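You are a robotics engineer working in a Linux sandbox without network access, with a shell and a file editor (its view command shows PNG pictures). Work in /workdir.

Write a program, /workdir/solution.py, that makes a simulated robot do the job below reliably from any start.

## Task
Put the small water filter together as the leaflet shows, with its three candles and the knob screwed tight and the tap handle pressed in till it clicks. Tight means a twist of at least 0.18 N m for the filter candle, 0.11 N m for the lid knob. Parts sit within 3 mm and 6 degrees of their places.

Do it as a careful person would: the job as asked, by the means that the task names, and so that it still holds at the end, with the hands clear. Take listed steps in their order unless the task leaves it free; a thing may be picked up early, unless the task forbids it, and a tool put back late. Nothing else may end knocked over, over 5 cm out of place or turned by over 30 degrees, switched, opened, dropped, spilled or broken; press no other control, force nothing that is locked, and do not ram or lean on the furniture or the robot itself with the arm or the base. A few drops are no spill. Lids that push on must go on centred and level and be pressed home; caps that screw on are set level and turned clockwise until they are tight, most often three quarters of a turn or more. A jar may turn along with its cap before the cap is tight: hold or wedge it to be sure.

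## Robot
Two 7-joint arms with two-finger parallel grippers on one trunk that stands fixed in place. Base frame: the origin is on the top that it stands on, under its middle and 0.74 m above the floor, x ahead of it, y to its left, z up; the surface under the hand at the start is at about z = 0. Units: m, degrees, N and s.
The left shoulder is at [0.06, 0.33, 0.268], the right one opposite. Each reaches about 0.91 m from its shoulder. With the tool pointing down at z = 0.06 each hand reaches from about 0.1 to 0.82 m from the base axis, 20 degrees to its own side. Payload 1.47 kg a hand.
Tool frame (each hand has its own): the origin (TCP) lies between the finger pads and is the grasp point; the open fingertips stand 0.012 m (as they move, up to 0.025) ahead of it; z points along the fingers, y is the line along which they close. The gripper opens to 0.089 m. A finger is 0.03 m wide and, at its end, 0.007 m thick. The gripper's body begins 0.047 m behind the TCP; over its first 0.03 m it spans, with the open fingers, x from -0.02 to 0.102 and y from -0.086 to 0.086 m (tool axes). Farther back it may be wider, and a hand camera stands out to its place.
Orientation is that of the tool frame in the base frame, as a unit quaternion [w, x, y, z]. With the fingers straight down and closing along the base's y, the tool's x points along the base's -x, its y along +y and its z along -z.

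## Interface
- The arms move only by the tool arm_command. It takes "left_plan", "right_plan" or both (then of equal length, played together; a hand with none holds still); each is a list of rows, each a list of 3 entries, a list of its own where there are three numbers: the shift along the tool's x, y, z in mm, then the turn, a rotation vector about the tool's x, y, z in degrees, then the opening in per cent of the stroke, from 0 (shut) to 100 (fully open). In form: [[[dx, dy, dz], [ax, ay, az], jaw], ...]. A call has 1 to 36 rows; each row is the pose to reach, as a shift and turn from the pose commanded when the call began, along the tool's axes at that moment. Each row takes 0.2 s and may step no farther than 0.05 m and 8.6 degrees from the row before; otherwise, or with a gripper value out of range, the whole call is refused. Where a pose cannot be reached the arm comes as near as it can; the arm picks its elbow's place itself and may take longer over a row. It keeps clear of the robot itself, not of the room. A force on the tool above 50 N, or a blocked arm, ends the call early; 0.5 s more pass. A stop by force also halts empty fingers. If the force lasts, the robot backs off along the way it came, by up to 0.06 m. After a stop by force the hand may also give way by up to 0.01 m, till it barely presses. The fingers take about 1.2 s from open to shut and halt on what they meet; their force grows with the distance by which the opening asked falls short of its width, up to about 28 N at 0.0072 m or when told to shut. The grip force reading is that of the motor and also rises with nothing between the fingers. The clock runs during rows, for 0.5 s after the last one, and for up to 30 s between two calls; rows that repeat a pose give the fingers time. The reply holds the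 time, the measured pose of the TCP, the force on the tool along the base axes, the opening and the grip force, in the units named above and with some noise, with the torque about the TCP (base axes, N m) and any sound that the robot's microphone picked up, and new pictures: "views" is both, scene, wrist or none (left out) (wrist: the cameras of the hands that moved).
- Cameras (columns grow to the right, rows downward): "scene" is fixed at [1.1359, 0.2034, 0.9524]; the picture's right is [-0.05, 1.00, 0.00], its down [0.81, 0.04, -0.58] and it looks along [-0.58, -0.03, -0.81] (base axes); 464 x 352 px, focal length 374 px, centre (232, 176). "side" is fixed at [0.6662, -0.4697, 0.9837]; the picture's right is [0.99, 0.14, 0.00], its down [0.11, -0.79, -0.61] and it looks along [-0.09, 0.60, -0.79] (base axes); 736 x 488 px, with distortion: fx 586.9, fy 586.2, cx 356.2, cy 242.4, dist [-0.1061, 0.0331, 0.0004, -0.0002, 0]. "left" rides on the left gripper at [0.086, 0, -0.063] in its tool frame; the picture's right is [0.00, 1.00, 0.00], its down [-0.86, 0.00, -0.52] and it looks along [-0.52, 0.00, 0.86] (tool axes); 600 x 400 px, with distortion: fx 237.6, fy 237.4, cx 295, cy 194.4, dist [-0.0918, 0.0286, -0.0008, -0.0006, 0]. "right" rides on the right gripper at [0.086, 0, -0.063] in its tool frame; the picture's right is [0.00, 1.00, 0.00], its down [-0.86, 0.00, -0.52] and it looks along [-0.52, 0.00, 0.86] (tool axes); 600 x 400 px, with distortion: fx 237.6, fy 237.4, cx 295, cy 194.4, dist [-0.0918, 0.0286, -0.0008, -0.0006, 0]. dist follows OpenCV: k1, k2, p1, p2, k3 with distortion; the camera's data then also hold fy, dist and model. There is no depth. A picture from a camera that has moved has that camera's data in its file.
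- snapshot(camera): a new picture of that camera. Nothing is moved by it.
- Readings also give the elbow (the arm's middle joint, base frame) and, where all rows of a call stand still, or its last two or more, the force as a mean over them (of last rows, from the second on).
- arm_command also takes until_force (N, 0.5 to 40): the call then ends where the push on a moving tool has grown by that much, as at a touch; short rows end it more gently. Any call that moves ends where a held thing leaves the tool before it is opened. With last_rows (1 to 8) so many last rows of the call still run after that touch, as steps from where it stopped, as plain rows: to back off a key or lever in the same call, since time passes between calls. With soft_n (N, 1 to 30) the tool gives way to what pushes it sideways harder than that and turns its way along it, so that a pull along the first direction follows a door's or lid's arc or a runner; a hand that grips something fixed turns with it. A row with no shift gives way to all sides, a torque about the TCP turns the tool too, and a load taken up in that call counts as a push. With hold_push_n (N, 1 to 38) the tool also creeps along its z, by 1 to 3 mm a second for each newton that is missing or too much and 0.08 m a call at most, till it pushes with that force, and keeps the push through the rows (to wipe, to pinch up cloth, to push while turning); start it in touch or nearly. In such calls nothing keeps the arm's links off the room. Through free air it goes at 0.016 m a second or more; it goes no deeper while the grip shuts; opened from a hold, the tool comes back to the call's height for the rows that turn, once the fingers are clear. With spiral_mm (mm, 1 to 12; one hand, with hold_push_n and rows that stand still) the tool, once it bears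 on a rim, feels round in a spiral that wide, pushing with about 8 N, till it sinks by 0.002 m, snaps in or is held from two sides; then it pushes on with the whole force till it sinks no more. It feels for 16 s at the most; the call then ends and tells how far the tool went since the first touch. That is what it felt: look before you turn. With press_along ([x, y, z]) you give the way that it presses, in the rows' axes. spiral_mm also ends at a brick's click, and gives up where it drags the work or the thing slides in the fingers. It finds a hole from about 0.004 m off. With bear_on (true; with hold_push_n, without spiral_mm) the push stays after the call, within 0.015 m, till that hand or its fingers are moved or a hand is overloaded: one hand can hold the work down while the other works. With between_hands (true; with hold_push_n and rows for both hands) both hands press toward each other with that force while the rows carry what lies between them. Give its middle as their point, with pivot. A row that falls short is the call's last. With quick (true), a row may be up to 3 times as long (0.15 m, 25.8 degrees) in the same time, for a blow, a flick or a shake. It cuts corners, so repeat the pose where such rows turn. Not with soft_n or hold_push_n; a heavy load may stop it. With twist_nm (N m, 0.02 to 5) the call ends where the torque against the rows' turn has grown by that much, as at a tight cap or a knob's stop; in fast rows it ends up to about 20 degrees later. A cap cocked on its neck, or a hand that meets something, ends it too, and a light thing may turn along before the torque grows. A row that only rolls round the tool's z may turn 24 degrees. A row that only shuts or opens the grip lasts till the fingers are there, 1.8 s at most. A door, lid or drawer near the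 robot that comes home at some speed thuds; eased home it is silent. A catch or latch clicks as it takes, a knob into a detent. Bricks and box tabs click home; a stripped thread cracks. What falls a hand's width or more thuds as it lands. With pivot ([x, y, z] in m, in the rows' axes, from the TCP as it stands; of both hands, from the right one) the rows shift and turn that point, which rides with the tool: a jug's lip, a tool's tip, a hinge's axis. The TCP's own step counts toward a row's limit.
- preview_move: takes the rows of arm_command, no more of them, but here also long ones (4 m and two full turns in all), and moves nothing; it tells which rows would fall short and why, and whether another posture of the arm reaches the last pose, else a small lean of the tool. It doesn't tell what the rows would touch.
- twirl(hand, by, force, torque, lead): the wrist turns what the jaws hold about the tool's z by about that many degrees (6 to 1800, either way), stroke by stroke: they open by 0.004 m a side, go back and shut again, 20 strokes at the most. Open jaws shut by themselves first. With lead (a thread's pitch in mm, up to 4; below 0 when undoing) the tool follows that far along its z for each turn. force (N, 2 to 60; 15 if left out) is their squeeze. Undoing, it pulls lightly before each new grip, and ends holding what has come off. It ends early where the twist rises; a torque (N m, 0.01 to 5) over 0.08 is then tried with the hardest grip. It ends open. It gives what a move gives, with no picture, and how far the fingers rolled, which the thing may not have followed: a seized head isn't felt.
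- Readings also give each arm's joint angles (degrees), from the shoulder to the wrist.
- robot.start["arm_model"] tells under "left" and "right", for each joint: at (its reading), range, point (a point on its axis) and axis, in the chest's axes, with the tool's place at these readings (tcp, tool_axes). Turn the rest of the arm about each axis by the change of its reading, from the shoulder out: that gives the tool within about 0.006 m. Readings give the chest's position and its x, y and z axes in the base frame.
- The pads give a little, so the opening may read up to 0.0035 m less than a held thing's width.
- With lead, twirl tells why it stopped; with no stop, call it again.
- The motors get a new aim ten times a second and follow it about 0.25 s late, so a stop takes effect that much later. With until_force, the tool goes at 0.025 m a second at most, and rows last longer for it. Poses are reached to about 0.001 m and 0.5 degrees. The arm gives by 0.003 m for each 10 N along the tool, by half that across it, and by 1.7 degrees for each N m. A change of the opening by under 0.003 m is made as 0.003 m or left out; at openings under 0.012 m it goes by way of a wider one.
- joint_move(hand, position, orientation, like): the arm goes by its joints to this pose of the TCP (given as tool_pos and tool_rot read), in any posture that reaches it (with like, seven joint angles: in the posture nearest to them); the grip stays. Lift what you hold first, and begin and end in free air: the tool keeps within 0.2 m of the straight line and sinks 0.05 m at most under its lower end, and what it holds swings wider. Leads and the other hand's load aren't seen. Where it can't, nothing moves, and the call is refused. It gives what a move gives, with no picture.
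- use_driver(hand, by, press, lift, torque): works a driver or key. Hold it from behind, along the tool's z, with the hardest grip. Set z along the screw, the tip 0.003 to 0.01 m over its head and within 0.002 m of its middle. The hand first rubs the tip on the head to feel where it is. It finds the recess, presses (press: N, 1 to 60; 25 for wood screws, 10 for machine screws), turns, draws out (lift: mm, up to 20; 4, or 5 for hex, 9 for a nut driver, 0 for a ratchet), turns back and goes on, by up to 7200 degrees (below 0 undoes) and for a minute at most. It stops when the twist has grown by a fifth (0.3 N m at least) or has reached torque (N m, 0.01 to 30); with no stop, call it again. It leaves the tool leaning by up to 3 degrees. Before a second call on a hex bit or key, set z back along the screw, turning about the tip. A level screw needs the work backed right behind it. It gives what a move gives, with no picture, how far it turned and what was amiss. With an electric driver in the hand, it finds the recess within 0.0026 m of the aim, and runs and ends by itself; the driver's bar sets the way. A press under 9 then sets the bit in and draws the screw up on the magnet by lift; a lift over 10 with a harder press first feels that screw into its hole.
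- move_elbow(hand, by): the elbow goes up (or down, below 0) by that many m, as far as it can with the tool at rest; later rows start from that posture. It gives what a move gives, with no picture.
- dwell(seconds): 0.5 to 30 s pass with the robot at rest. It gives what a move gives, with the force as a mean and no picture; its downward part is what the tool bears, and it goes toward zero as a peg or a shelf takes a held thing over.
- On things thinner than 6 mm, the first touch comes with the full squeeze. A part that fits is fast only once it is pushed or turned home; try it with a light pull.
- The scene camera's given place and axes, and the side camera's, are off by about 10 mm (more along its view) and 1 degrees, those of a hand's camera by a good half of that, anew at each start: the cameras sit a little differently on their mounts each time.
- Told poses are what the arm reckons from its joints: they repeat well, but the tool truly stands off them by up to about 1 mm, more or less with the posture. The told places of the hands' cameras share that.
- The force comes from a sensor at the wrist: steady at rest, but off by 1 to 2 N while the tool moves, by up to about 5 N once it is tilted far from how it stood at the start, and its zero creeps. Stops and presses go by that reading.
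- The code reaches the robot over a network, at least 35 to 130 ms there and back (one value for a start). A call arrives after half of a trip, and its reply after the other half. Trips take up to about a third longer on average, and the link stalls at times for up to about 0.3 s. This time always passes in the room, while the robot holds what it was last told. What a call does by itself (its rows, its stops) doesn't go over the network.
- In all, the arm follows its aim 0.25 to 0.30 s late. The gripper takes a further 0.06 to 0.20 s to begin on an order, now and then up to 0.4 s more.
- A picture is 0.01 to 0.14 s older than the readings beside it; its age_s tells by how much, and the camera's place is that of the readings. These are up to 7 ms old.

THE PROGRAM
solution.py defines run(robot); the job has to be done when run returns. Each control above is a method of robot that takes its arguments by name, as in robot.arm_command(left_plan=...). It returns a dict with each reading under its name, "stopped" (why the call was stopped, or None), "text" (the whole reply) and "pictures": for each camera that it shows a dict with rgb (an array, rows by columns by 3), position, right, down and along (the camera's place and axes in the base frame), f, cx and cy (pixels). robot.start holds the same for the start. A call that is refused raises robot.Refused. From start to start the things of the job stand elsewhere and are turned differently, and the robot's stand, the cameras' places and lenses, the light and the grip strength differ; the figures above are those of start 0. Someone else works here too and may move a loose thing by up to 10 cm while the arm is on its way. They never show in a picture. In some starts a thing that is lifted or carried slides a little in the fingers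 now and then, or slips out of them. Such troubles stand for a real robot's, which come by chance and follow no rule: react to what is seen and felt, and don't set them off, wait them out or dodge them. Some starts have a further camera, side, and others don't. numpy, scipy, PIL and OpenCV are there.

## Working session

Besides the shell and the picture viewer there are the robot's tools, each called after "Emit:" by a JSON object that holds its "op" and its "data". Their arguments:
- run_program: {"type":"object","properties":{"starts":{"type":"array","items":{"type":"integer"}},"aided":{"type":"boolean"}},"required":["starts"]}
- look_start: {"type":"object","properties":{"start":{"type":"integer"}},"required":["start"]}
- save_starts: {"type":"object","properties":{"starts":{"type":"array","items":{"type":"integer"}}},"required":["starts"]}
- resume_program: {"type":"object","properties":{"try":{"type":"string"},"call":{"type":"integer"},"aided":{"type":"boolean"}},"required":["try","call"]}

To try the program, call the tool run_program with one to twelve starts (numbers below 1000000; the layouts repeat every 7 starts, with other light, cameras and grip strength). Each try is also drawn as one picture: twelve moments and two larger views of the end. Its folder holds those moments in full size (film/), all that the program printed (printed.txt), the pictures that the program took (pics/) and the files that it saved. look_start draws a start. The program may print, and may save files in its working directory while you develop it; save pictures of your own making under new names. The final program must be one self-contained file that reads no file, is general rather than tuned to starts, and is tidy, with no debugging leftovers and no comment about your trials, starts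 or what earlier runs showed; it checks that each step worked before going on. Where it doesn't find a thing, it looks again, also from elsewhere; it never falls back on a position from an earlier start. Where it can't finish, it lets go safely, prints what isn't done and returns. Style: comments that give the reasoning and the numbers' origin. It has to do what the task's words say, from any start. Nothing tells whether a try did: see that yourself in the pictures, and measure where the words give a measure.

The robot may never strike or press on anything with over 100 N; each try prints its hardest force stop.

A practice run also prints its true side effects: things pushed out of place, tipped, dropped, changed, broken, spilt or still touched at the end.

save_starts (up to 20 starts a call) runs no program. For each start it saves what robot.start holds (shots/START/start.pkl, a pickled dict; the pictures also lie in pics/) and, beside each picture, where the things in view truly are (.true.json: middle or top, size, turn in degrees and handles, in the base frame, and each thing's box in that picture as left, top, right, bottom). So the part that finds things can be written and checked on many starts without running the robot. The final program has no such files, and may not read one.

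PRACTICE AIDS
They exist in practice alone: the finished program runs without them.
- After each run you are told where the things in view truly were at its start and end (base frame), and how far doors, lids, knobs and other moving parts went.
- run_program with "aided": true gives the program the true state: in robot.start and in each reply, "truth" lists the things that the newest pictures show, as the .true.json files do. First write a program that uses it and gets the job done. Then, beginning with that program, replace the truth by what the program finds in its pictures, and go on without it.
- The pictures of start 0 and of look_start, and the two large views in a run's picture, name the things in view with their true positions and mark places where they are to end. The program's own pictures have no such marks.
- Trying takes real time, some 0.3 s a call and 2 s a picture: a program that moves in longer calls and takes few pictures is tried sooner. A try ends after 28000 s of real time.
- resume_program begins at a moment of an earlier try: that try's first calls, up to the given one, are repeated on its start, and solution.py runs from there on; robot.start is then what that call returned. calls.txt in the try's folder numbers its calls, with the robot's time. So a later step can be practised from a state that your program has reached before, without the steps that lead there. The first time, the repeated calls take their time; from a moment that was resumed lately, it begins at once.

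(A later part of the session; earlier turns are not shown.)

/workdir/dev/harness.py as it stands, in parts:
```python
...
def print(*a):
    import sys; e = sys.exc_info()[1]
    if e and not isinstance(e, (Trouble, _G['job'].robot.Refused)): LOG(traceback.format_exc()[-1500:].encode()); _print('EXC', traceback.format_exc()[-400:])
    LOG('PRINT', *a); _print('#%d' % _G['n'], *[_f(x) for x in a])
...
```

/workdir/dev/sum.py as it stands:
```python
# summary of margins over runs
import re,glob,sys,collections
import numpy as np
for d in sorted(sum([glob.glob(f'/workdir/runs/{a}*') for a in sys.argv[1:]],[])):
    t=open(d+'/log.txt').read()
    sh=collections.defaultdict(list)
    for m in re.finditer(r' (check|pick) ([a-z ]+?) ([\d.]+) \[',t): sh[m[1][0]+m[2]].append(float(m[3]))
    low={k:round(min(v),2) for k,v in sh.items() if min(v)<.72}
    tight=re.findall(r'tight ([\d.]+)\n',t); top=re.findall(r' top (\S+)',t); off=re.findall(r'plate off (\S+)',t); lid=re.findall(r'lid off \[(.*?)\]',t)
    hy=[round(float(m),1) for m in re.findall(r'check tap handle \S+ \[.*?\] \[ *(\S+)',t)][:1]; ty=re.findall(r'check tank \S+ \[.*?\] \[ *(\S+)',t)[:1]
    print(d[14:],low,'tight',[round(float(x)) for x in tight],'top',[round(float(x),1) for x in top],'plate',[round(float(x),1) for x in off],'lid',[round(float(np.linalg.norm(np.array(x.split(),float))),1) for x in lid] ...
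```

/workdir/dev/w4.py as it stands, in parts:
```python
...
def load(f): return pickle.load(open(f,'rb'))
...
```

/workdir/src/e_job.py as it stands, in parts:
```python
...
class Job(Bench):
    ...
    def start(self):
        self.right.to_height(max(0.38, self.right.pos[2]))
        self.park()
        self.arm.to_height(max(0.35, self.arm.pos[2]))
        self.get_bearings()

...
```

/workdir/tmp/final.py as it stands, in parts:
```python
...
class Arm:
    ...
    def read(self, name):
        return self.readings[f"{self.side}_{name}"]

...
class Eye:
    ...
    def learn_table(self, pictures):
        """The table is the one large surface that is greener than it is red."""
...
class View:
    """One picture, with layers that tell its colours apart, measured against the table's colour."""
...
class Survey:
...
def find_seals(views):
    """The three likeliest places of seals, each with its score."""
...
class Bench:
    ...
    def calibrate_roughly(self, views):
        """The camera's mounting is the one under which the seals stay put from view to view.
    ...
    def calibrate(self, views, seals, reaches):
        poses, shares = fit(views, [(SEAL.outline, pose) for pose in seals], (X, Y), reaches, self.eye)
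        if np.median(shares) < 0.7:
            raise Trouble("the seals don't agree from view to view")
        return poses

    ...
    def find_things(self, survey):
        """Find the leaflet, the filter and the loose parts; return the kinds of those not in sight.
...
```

Emit:
{"op": "run_program", "data": {"starts": [116,117,118,119,120,121,122,123,124,125,126,127]}}

```text
start 116: the program ran to its end; ended at 1490 s after 871 calls; force stops 0; side effects: none; picture: runs/045_start116/film.png
truly, at the start (base frame, m): small filter tank middle [0.446, 0.065, 0.068], turned 51.0 degrees; mineral cartridge middle [0.585, 0.518, 0.049], turned 130.0 degrees; candle plate middle [0.617, 0.307, 0.017], turned 135.0 degrees; candle seal middle [0.645, -0.011, 0.004], turned 67.0 degrees; candle seal middle [0.575, 0.116, 0.004], turned -38.0 degrees; candle seal middle [0.692, 0.06, 0.004], turned 134.0 degrees; large gasket middle [0.198, -0.004, 0.029], turned -25.0 degrees; upper chamber middle [0.371, -0.105, 0.058], turned -46.0 degrees; strainer middle [0.198, -0.004, 0.012], turned -25.0 degrees; small filter lid middle [0.755, 0.172, 0.022], turned -149.0 degrees; tap handle middle [0.524, 0.165, 0.018], turned -45.0 degrees; filter candle middle [0.719, 0.362, 0.043], turned 139.0 degrees; filter candle middle [0.646, 0.461, 0.043], turned 153.0 degrees; filter candle middle [0.485, 0.245, 0.043], turned -74.0 degrees; lid knob middle [0.562, 0.202, 0.011], turned -45.0 degrees; water filter leaflet middle [0.379, 0.543, 0.133], turned 46.0 degrees
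truly, at the end (base frame, m): small filter tank middle [0.446, 0.065, 0.068], turned 51.0 degrees; mineral cartridge middle [0.424, 0.084, 0.073], turned 66.0 degrees; candle plate middle [0.424, 0.084, 0.144], turned 49.0 degrees; candle seal middle [0.396, 0.108, 0.143], turned -147.0 degrees; candle seal middle [0.457, 0.096, 0.143], turned 37.0 degrees; candle seal middle [0.417, 0.049, 0.143], turned 52.0 degrees; large gasket middle [0.423, 0.084, 0.144], turned 8.0 degrees; upper chamber middle [0.424, 0.083, 0.206], turned -79.0 degrees; strainer middle [0.423, 0.083, 0.255], turned 72.0 degrees; small filter lid middle [0.424, 0.083, 0.281], turned -117.0 degrees; tap handle middle [0.515, 0.008, 0.064], turned -129.0 degrees; filter candle middle [0.397, 0.107, 0.19], turned 129.0 degrees; filter candle middle [0.417, 0.048, 0.19], turned 130.0 degrees; filter candle middle [0.458, 0.095, 0.19], turned -64.0 degrees; lid knob middle [0.424, 0.083, 0.301], turned 45.0 degrees
#868 The filter is put together.
end at 871 1489.8 real 2765

start 117: the simulator could not run this start; take another

start 118: the simulator could not run this start; take another

start 119: the program ran to its end; ended at 1533 s after 913 calls; force stops 1, the hardest at 50 N; side effects: none; picture: runs/045_start119/film.png
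truly, at the start (base frame, m): small filter tank middle [0.443, 0.085, 0.068], turned 53.0 degrees; mineral cartridge middle [0.588, 0.43, 0.049], turned 140.0 degrees; candle plate middle [0.619, 0.286, 0.017], turned 135.0 degrees; candle seal middle [0.594, -0.023, 0.004], turned 19.0 degrees; candle seal middle [0.598, 0.112, 0.004], turned -60.0 degrees; candle seal middle [0.654, 0.0, 0.004], turned 139.0 degrees; large gasket middle [0.177, 0.011, 0.029], turned -53.0 degrees; upper chamber middle [0.35, -0.079, 0.058], turned -53.0 degrees; strainer middle [0.177, 0.011, 0.012], turned -53.0 degrees; small filter lid middle [0.756, 0.162, 0.022], turned -137.0 degrees; tap handle middle [0.514, 0.242, 0.018], turned -60.0 degrees; filter candle middle [0.633, 0.504, 0.043], turned 162.0 degrees; filter candle middle [0.686, 0.452, 0.043], turned 159.0 degrees; filter candle middle [0.45, 0.276, 0.043], turned -55.0 degrees; lid knob middle [0.562, 0.202, 0.011], turned -45.0 degrees; water filter leaflet middle [0.4, 0.522, 0.133], turned 55.0 degrees
truly, at the end (base frame, m): small filter tank middle [0.442, 0.086, 0.068], turned 53.0 degrees; mineral cartridge middle [0.42, 0.103, 0.073], turned 93.0 degrees; candle plate middle [0.419, 0.103, 0.144], turned 53.0 degrees; candle seal middle [0.389, 0.125, 0.143], turned 119.0 degrees; candle seal middle [0.451, 0.118, 0.143], turned -34.0 degrees; candle seal middle [0.414, 0.068, 0.143], turned 71.0 degrees; large gasket middle [0.419, 0.104, 0.144], turned 29.0 degrees; upper chamber middle [0.419, 0.104, 0.206], turned 21.0 degrees; strainer middle [0.419, 0.104, 0.255], turned 45.0 degrees; small filter lid middle [0.42, 0.103, 0.281], turned -93.0 degrees; tap handle middle [0.514, 0.032, 0.064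], turned -126.0 degrees; filter candle middle [0.414, 0.068, 0.19], turned 132.0 degrees; filter candle middle [0.39, 0.125, 0.19], turned 155.0 degrees; filter candle middle [0.452, 0.117, 0.19], turned -57.0 degrees; lid knob middle [0.42, 0.103, 0.301], turned 95.0 degrees
#596 candle 3: stopped in row 23 (left hand): the force on the tool passed its limit at 50 N (the readings are from after the stop)
#910 The filter is put together.
end at 913 1532.7 real 2722

start 120: the simulator could not run this start; take another

start 121: the program ran to its end; ended at 1584 s after 912 calls; force stops 0; side effects: none; picture: runs/045_start121/film.png
truly, at the start (base frame, m): small filter tank middle [0.418, 0.039, 0.068], turned 50.0 degrees; mineral cartridge middle [0.671, 0.512, 0.049], turned 157.0 degrees; candle plate middle [0.619, 0.286, 0.017], turned 135.0 degrees; candle seal middle [0.667, 0.045, 0.004], turned 41.0 degrees; candle seal middle [0.602, -0.013, 0.004], turned -25.0 degrees; candle seal middle [0.612, 0.095, 0.004], turned 125.0 degrees; large gasket middle [0.163, 0.091, 0.029], turned -18.0 degrees; upper chamber middle [0.274, -0.117, 0.058], turned -38.0 degrees; strainer middle [0.163, 0.091, 0.012], turned -18.0 degrees; small filter lid middle [0.748, 0.156, 0.022], turned -136.0 degrees; tap handle middle [0.492, 0.141, 0.018], turned -34.0 degrees; filter candle middle [0.756, 0.392, 0.043], turned 128.0 degrees; filter candle middle [0.606, 0.437, 0.043], turned 122.0 degrees; filter candle middle [0.466, 0.204, 0.043], turned -74.0 degrees; lid knob middle [0.562, 0.202, 0.011], turned -45.0 degrees; water filter leaflet middle [0.383, 0.479, 0.133], turned 51.0 degrees
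truly, at the end (base frame, m): small filter tank middle [0.418, 0.04, 0.068], turned 50.0 degrees; mineral cartridge middle [0.395, 0.059, 0.073], turned 97.0 degrees; candle plate middle [0.395, 0.058, 0.144], turned 50.0 degrees; candle seal middle [0.367, 0.082, 0.143], turned -120.0 degrees; candle seal middle [0.388, 0.023, 0.143], turned -102.0 degrees; candle seal middle [0.428, 0.071, 0.143], turned 163.0 degrees; large gasket middle [0.395, 0.059, 0.144], turned 43.0 degrees; upper chamber middle [0.394, 0.058, 0.206], turned -67.0 degrees; strainer middle [0.395, 0.058, 0.255], turned 74.0 degrees; small filter lid middle [0.396, 0.058, 0.281], turned -99.0 degrees; tap handle middle [0.486, -0.018, 0.064], turned -130.0 degrees; filter candle middle [0.389, 0.023, 0.19], turned 108.0 degrees; filter candle middle [0.367, 0.081, 0.19], turned 97.0 degrees; filter candle middle [0.429, 0.071, 0.19], turned -69.0 degrees; lid knob middle [0.396, 0.058, 0.301], turned -41.0 degrees
#229 seal 1: the fingers did not close on the seal as they should
#909 The filter is put together.
end at 912 1583.8 real 2791

start 122: the simulator could not run this start; take another

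start 123: the program ran to its end; ended at 1419 s after 842 calls; force stops 0; side effects: none; picture: runs/045_start123/film.png
truly, at the start (base frame, m): small filter tank middle [0.446, 0.065, 0.068], turned 51.0 degrees; mineral cartridge middle [0.584, 0.518, 0.049], turned 130.0 degrees; candle plate middle [0.617, 0.307, 0.017], turned 135.0 degrees; candle seal middle [0.645, -0.01, 0.004], turned 67.0 degrees; candle seal middle [0.575, 0.116, 0.004], turned -38.0 degrees; candle seal middle [0.692, 0.061, 0.004], turned 134.0 degrees; large gasket middle [0.198, -0.004, 0.029], turned -25.0 degrees; upper chamber middle [0.371, -0.105, 0.058], turned -46.0 degrees; strainer middle [0.198, -0.004, 0.012], turned -25.0 degrees; small filter lid middle [0.755, 0.172, 0.022], turned -149.0 degrees; tap handle middle [0.524, 0.165, 0.018], turned -45.0 degrees; filter candle middle [0.719, 0.362, 0.043], turned 139.0 degrees; filter candle middle [0.646, 0.461, 0.043], turned 153.0 degrees; filter candle middle [0.485, 0.245, 0.043], turned -74.0 degrees; lid knob middle [0.562, 0.202, 0.011], turned -45.0 degrees; water filter leaflet middle [0.379, 0.543, 0.133], turned 46.0 degrees
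truly, at the end (base frame, m): small filter tank middle [0.446, 0.065, 0.068], turned 51.0 degrees; mineral cartridge middle [0.424, 0.084, 0.073], turned 74.0 degrees; candle plate middle [0.423, 0.084, 0.144], turned 51.0 degrees; candle seal middle [0.395, 0.107, 0.143], turned -153.0 degrees; candle seal middle [0.456, 0.097, 0.143], turned 35.0 degrees; candle seal middle [0.417, 0.049, 0.143], turned 53.0 degrees; large gasket middle [0.424, 0.085, 0.144], turned 6.0 degrees; upper chamber middle [0.423, 0.084, 0.206], turned 26.0 degrees; strainer middle [0.424, 0.083, 0.255], turned 65.0 degrees; small filter lid middle [0.425, 0.083, 0.281], turned -107.0 degrees; tap handle middle [0.515, 0.008, 0.064], turned -129.0 degrees; filter candle middle [0.395, 0.107, 0.19], turned 133.0 degrees; filter candle middle [0.417, 0.048, 0.19], turned 129.0 degrees; filter candle middle [0.457, 0.097, 0.19], turned -66.0 degrees; lid knob middle [0.425, 0.083, 0.301], turned 45.0 degrees
#839 The filter is put together.
end at 842 1419.0 real 2589

start 124: the program ran to its end; ended at 1633 s after 964 calls; force stops 0; side effects: none; picture: runs/045_start124/film.png
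truly, at the start (base frame, m): small filter tank middle [0.44, 0.051, 0.068], turned 68.0 degrees; mineral cartridge middle [0.644, 0.496, 0.049], turned 159.0 degrees; candle plate middle [0.619, 0.286, 0.017], turned 135.0 degrees; candle seal middle [0.614, 0.008, 0.004], turned 43.0 degrees; candle seal middle [0.598, 0.11, 0.004], turned -32.0 degrees; candle seal middle [0.647, -0.031, 0.004], turned 116.0 degrees; large gasket middle [0.137, 0.069, 0.029], turned -30.0 degrees; upper chamber middle [0.325, -0.125, 0.058], turned -49.0 degrees; strainer middle [0.137, 0.069, 0.012], turned -30.0 degrees; small filter lid middle [0.743, 0.141, 0.022], turned -135.0 degrees; tap handle middle [0.515, 0.169, 0.018], turned -58.0 degrees; filter candle middle [0.738, 0.442, 0.043], turned 130.0 degrees; filter candle middle [0.561, 0.418, 0.043], turned 160.0 degrees; filter candle middle [0.386, 0.255, 0.043], turned -78.0 degrees; lid knob middle [0.562, 0.202, 0.011], turned -45.0 degrees; water filter leaflet middle [0.402, 0.496, 0.133], turned 42.0 degrees
truly, at the end (base frame, m): small filter tank middle [0.44, 0.051, 0.068], turned 68.0 degrees; mineral cartridge middle [0.413, 0.061, 0.073], turned 124.0 degrees; candle plate middle [0.414, 0.061, 0.144], turned 68.0 degrees; candle seal middle [0.381, 0.074, 0.143], turned -89.0 degrees; candle seal middle [0.442, 0.083, 0.143], turned 38.0 degrees; candle seal middle [0.419, 0.026, 0.143], turned 63.0 degrees; large gasket middle [0.415, 0.06, 0.144], turned 49.0 degrees; upper chamber middle [0.414, 0.061, 0.206], turned -82.0 degrees; strainer middle [0.413, 0.062, 0.255], turned 63.0 degrees; small filter lid middle [0.414, 0.061, 0.281], turned -104.0 degrees; tap handle middle [0.523, 0.018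, 0.064], turned -112.0 degrees; filter candle middle [0.42, 0.025, 0.19], turned 108.0 degrees; filter candle middle [0.381, 0.074, 0.19], turned 136.0 degrees; filter candle middle [0.443, 0.083, 0.19], turned -69.0 degrees; lid knob middle [0.414, 0.061, 0.301], turned 3.0 degrees
#537 candle 3: stopped in row 4 (left hand): the held thing left the tool
#711 the gasket: stopped in row 2 (left hand): the held thing left the tool
#961 The filter is put together.
end at 964 1632.2 real 2892

start 125: the simulator could not run this start; take another

start 126: the simulator could not run this start; take another

start 127: the program ran to its end; ended at 1532 s after 920 calls; force stops 0; side effects: none; picture: runs/045_start127/film.png
truly, at the start (base frame, m): small filter tank middle [0.424, 0.05, 0.068], turned 65.0 degrees; mineral cartridge middle [0.633, 0.467, 0.049], turned 148.0 degrees; candle plate middle [0.619, 0.286, 0.017], turned 135.0 degrees; candle seal middle [0.648, -0.002, 0.004], turned 18.0 degrees; candle seal middle [0.583, 0.133, 0.004], turned -44.0 degrees; candle seal middle [0.604, 0.065, 0.004], turned 164.0 degrees; large gasket middle [0.137, 0.055, 0.029], turned -43.0 degrees; upper chamber middle [0.296, -0.12, 0.058], turned -11.0 degrees; strainer middle [0.137, 0.055, 0.012], turned -43.0 degrees; small filter lid middle [0.729, 0.157, 0.022], turned -135.0 degrees; tap handle middle [0.508, 0.162, 0.018], turned -30.0 degrees; filter candle middle [0.759, 0.415, 0.043], turned 119.0 degrees; filter candle middle [0.712, 0.356, 0.043], turned 112.0 degrees; filter candle middle [0.455, 0.23, 0.043], turned -42.0 degrees; lid knob middle [0.562, 0.202, 0.011], turned -45.0 degrees; water filter leaflet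 middle [0.405, 0.482, 0.133], turned 46.0 degrees
truly, at the end (base frame, m): small filter tank middle [0.424, 0.05, 0.068], turned 65.0 degrees; mineral cartridge middle [0.398, 0.063, 0.073], turned 142.0 degrees; candle plate middle [0.396, 0.063, 0.144], turned 65.0 degrees; candle seal middle [0.399, 0.028, 0.143], turned -40.0 degrees; candle seal middle [0.425, 0.084, 0.143], turned -1.0 degrees; candle seal middle [0.364, 0.079, 0.143], turned -3.0 degrees; large gasket middle [0.395, 0.064, 0.144], turned 34.0 degrees; upper chamber middle [0.396, 0.064, 0.206], turned 66.0 degrees; strainer middle [0.397, 0.063, 0.255], turned 51.0 degrees; small filter lid middle [0.398, 0.063, 0.281], turned -99.0 degrees; tap handle middle [0.505, 0.012, 0.064], turned -114.0 degrees; filter candle middle [0.399, 0.027, 0.19], turned 91.0 degrees; filter candle middle [0.364, 0.078, 0.19], turned 87.0 degrees; filter candle middle [0.426, 0.083, 0.19], turned -36.0 degrees; lid knob middle [0.398, 0.063, 0.301], turned -43.0 degrees
#154 the cartridge: stopped in row 5 (left hand): the held thing left the tool
#917 The filter is put together.
end at 920 1531.5 real 2744
```

```bash
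cd /workdir; ls runs | grep 045; python3 dev/sum.py 045_start116 045_start119 045_start121 045_start123 045_start124 045_start127; sed -n '/===== 9/,/===== 10/p' runs/045_start119/log.txt | cut -c1-190; grep -E "^#(58[5-9]|59[0-9]|60[0-2]) " runs/045_start119/moves.txt | cut -c1-230
```

```text
045_start116
045_start117
045_start118
045_start119
045_start120
045_start121
045_start122
045_start123
045_start124
045_start125
045_start126
045_start127
045_start116 {} tight [1083, 1089, 1084, 1081] top [0.1, 0.1, 0.3, 0.3] plate [-3.7, -1.4] lid [1.9, 0.4] handle 0.1
045_start119 {'pknob': 0.67} tight [1085, 1084, 1074, 1085] top [0.2, 0.3, 0.1, 0.3] plate [3.3, -0.0] lid [3.1, 0.5] handle 0.3
045_start121 {'ccandle': 0.71} tight [1083, 1085, 1081, 1081] top [0.1, 0.3, 0.2, 0.4] plate [0.2] lid [2.8, 0.1] handle 0.0
045_start123 {} tight [1086, 1083, 1083, 1083] top [0.7, 0.7, 0.9, 1.0] plate [0.1] lid [3.2, 0.5] handle 0.0
045_start124 {'cplate': 0.67} tight [1084, 1085, 1083, 1091] top [0.0, 0.1, -0.1, 0.6] plate [0.5] lid [2.0, 0.3] handle -0.1
045_start127 {} tight [1082, 1083, 1088, 1081] top [0.3, 0.1, 0.1, 0.4] plate [0.2] lid [4.4, 0.7] handle 0.4
#521 t855 ===== 9 candle 3
#526 t862 check plate 0.76 [-0.72  0.08  0.  ] [22.4  0.   0. ]
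#526 t862 check stud 1 [-0.11 -0.48  0.  ] [0. 0. 0.]
#531 t869 pick candle 1 [0.7 2.8] [632.3 504.4   0.   41.4   0.    0. ]
#546 t897 gauged [-0.23  0.15  0.9 ]
#552 t904 touch stopped in row 1 (left hand): UF [-0.01  0.19 -0.8 ]
#554 t908 started [413.7  68.7 224. ] [-1.2  1.4  4.5] [-0.02  0.11  0.06]
#560 t918 check candle 1 [ 0.8  -0.04  0.  ] [17.  0.  0.]
#563 t924 regrip 60 0.024 [413.8  68.1 250.6] [0.4 0.  0.7] [-0.02  0.12  0.03]
#565 t929 stroke None [413.9  68.5 249.4] [-0.2  0.9  9.7] [0.07 0.29 0.04]
#570 t937 regrip 300.2 0.024 [414.1  68.  249.1] [0.7 0.4 0.8] [-0.05  0.11  0.03]
#572 t943 stroke None [413.8  68.9 248. ] [0.9 0.1 7.7] [0.1  0.26 0.06]
#577 t951 regrip 540.1 0.0245 [414.2  68.1 248.8] [0.3 0.3 0.8] [-0.06  0.11  0.  ]
#579 t956 stroke None [414.6  68.9 247.6] [1.1 0.5 8.3] [0.14 0.29 0.05]
#584 t964 regrip 780.3 0.024 [414.   69.1 247.3] [0.6 0.6 0.6] [-0.08  0.14  0.03]
#586 t970 stroke None [413.7  68.3 246.1] [ 2.  -1.3  7.5] [0.06 0.33 0.06]
#591 t978 regrip 1020 0.0245 [414.   67.8 245.9] [1.2 0.4 0.7] [-0.06  0.12  0.01]
#596 t988 PRINT candle 3: stopped in row 23 (left hand): the force on the tool passed its limit at 50 N (the readings are from after the stop)
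#630 t1041 found [('chamber', [350.0, -78.0], -1), ('gasket', [178.0, 12.0], -1), ('lid', [755.0, 164.0], -1), ('strainer', [179.0, 13.0], -1), ('knob', [562.0, 203.0], -1)] []
#633 t1049 check candle 1 [3.  0.4 0. ] [16.2  0.   0. ]
#636 t1055 regrip 1073 0.024 [417.3  68.5 246.2] [ 0.1 -0.6  1.6] [-0.01  0.33  0.04]
#639 t1059 stroke stopped in row 2 (left hand): the torque grew by the amount asked [417.7  68.8 246.1] [ 0.8 -0.2  0.8] [-0.05 -0.09  0.08]
#643 t1063 tighten 105.5 [-1.8 -0.3 24.1] [-0.08  0.24  0.54]
#645 t1066 tight 1074
#648 t1072 top 0.1249
#649 t1074 ===== 10 the plate's turn
#585 t965.7 arm_command l  [414.   69.1 247.3] o24.0 g27.4 F[0.4, 1.4, 9.9] M[0.05, 0.37, 0.01] j7 142.2  
#586 t969.9 arm_command l {'twist_nm': 0.12} [413.7  68.3 246.1] o24.0 g27.4 F[2.0, -1.3, 7.5] M[0.06, 0.33, 0.06] j7 -96.7  
#587 t970.8 arm_command l  [413.7  68.5 246.1] o24.0 g27.9 F[1.9, -2.7, 2.9] M[0.0, 0.25, 0.04] j7 -96.7  
#588 t972.6 arm_command l  [413.7  68.5 246.1] o37.2 g0.1 F[0.5, 0.6, 0.8] M[-0.07, 0.09, 0.02] j7 -96.7  
#589 t975.7 arm_command l  [413.1  70.2 243.6] o37.2 g0.1 F[0.4, 0.6, 0.4] M[-0.08, 0.09, 0.02] j7 142.4  
#590 t976.6 arm_command l {'until_force': 4} [413.7  67.8 245.8] o37.2 g0.1 F[0.7, 0.2, 0.5] M[-0.01, 0.13, 0.02] j7 141.8  
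#591 t978.2 arm_command l  [414.   67.8 245.9] o24.5 g27.9 F[1.2, 0.4, 0.7] M[-0.06, 0.12, 0.01] j7 141.5  
#592 t979.4 arm_command l  [414.   67.9 245.9] o24.0 g28.2 F[2.1, -1.0, 9.4] M[0.07, 0.37, 0.04] j7 141.5  
#593 t980.6 arm_command l  [414.   67.9 245.9] o24.0 g28.0 F[-1.0, 1.2, 16.3] M[0.08, 0.45, 0.05] j7 141.5  
#594 t986.2 arm_command l {'twist_nm': 0.08} [415.   67.8 245.3] o25.5 g27.8 F[3.6, 0.5, 0.5] M[-0.03, 0.0, -0.23] j7 89.1 stopped in row 23 (left hand): the force on the tool passed its limit at 50 N (the readings are from after 
#595 t987.2 arm_command l  [415.   67.8 245.3] o25.5 g28.3 F[3.4, 0.7, 0.5] M[-0.07, -0.03, -0.21] j7 89.2  
#596 t988.5 arm_command l  [414.3  67.5 246.2] o36.7 g0.1 F[0.6, 0.5, 0.8] M[-0.05, 0.1, 0.02] j7 89.4  
#597 t989.8 dwell l  [414.3  67.5 246.2] o36.7 g0.1 F[0.6, 0.5, 0.7] M[-0.06, 0.1, 0.02] j7 89.4  
#599 t991.4 dwell l  [414.3  67.5 246.2] o36.7 g0.1 F[0.6, 0.6, 0.6] M[-0.07, 0.11, 0.02] j7 89.4  
#600 t992.6 arm_command l  [413.1  67.9 314.4] o36.7 g0.1 F[0.6, 0.6, 0.2] M[-0.05, 0.11, 0.02] j7 89.6  
#601 t995.4 joint_move l  [432.  316.9 329.8] o36.7 g0.1 F[0.6, 0.4, 0.6] M[-0.04, 0.1, 0.03] j7 144.0  
#602 t996.7 dwell l  [432.  316.9 329.8] o36.7 g0.1 F[0.6, 0.5, 0.5] M[-0.06, 0.1, 0.02] j7 144.0  
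```

```bash
cd /workdir; for s in 117 118 120 122 125 126; do echo $s; ls runs/045_start$s 2>/dev/null | wc -l; tail -2 runs/045_start$s/log.txt 2>/dev/null | cut -c1-150; done; df -h /workdir | tail -1; du -sh runs
```

```text
117
16
#0 t0 ===== 0 the first look round
118
16
#0 t0 ===== 0 the first look round
120
16
#0 t0 ===== 0 the first look round
122
16
#0 t0 ===== 0 the first look round
125
16
#0 t0 ===== 0 the first look round
126
16
#0 t0 ===== 0 the first look round
/dev/vda        252G   12G   70G  15% /
11G	runs
```

```bash
cd /workdir; ls runs/045_start117 runs/045_start126 | tr '\n' ' '; tail -1 runs/045_start117/moves.txt | cut -c1-100; dmesg 2>/dev/null | tail -5 | cut -c1-200; cat > dev/x9.py <<'E'
import resource
M=lambda s: print(s, resource.getrusage(resource.RUSAGE_SELF).ru_maxrss//1024,'MB', round(time.process_time(),1),'s')
exec(open('/workdir/dev/w4.py').read().split("if __name__")[0])
def LOG(*a): pass
M('import')
run=sys.argv[1]
class R: start=load('/workdir/shots/0/start.pkl')
job=Job(R); s=load(f'/workdir/runs/{run}/state01.pk'); vars(job.eye).update(s['eye'])
pics=[load(f)['pic'] for f in sorted(glob.glob(f'/workdir/runs/{run}/*_00.pkl'))]; M('pics')
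job.eye.learn_table(pics[:10]); views=[View(p,job.eye) for p in pics[:10]]; M('views')
job.calibrate_roughly(views); M('rough')
seals=job.calibrate(views,[[*xy,0,0,0,0] for _,xy in find_seals(views)],(8,4,2.5,2)); M('calib')
print(job.find_things(Survey(views))); M('things')
views+=[View(p,job.eye) for p in pics[10:]]; job.calibrate(views,seals,(3,2)); M('fine')
print(job.eye.mount*1000,[ (p.kind.name,np.round(p.xy*1000,2).tolist()) for p in job.loose],job.leaflet,job.tank.pose)
E
python3 dev/x9.py 045_start116
```

```text
runs/045_start117: 0006_00.pkl 0009_00.pkl 0012_00.pkl 0015_00.pkl 0018_00.pkl 0021_00.pkl 0024_00.pkl 0027_00.pkl 0030_00.pkl 0033_00.pkl log.txt moves.txt pics printed.txt solution.py state00.pk  runs/045_start126: 0006_00.pkl 0009_00.pkl 0012_00.pkl 0015_00.pkl 0018_00.pkl 0021_00.pkl 0024_00.pkl 0027_00.pkl 0030_00.pkl 0033_00.pkl log.txt moves.txt pics printed.txt solution.py state00.pk #32 t51.8 dwell l  [399.7 149.2 330.2] o88.8 g0.1 F[-0.2, 0.5, 0.2] M[-0.08, -0.03, 0.0] j7 127.6  
import 102 MB 0.9 s
pics 111 MB 0.9 s
views 267 MB 1.1 s
rough 283 MB 1.9 s
calib 309 MB 3.5 s
[]
things 466 MB 16.5 s
fine 466 MB 17.4 s
[ 6.8 -2.1 -0.2 -4.2  4.3  1.2] [('chamber', [371.22, -104.6]), ('gasket', [198.37, -3.1]), ('plate', [616.26, 307.42]), ('lid', [754.18, 172.29]), ('strainer', [198.93, -2.63]), ('cartridge', [584.56, 517.36]), ('candle', [716.63, 359.84]), ('candle', [484.29, 245.78]), ('candle', [644.93, 458.71]), ('seal', [644.82, -10.36]), ('seal', [691.92, 60.43]), ('seal', [575.34, 115.98]), ('knob', [562.29, 201.97]), ('handle', [523.73, 164.98])] [array([0.5, 0.5]), 135] [  0.4   0.1   0.  320.    0.    0. ]
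```

```bash
cd /workdir && cat dev/final.sh && cat dev/x9.py && wc -l src/*.py && free -m
```

```text
#!/bin/bash
# the finished program: the sources without the development hooks
cd /workdir
cat src/a_core.py src/b_vision.py src/c_parts.py src/c2_fallen.py src/d_bench.py src/e_job.py | grep -v '^ *\(LOG\|SNAP\)(' > ${1:-solution.py}
python3 dev/lint.py ${1:-solution.py}; python3 -c "exec(open('${1:-solution.py}').read())"; wc -l ${1:-solution.py}
import resource
M=lambda s: print(s, resource.getrusage(resource.RUSAGE_SELF).ru_maxrss//1024,'MB', round(time.process_time(),1),'s')
exec(open('/workdir/dev/w4.py').read().split("if __name__")[0])
def LOG(*a): pass
M('import')
run=sys.argv[1]
class R: start=load('/workdir/shots/0/start.pkl')
job=Job(R); s=load(f'/workdir/runs/{run}/state01.pk'); vars(job.eye).update(s['eye'])
pics=[load(f)['pic'] for f in sorted(glob.glob(f'/workdir/runs/{run}/*_00.pkl'))]; M('pics')
job.eye.learn_table(pics[:10]); views=[View(p,job.eye) for p in pics[:10]]; M('views')
job.calibrate_roughly(views); M('rough')
seals=job.calibrate(views,[[*xy,0,0,0,0] for _,xy in find_seals(views)],(8,4,2.5,2)); M('calib')
print(job.find_things(Survey(views))); M('things')
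views+=[View(p,job.eye) for p in pics[10:]]; job.calibrate(views,seals,(3,2)); M('fine')
print(job.eye.mount*1000,[ (p.kind.name,np.round(p.xy*1000,2).tolist()) for p in job.loose],job.leaflet,job.tank.pose)
   289 src/a_core.py
   290 src/b_vision.py
   187 src/c2_fallen.py
   148 src/c_parts.py
   671 src/d_bench.py
   520 src/e_job.py
  2105 total
               total        used        free      shared  buff/cache   available
Mem:            3984         375        3494          13         357        3608
Swap:              0           0           0
```

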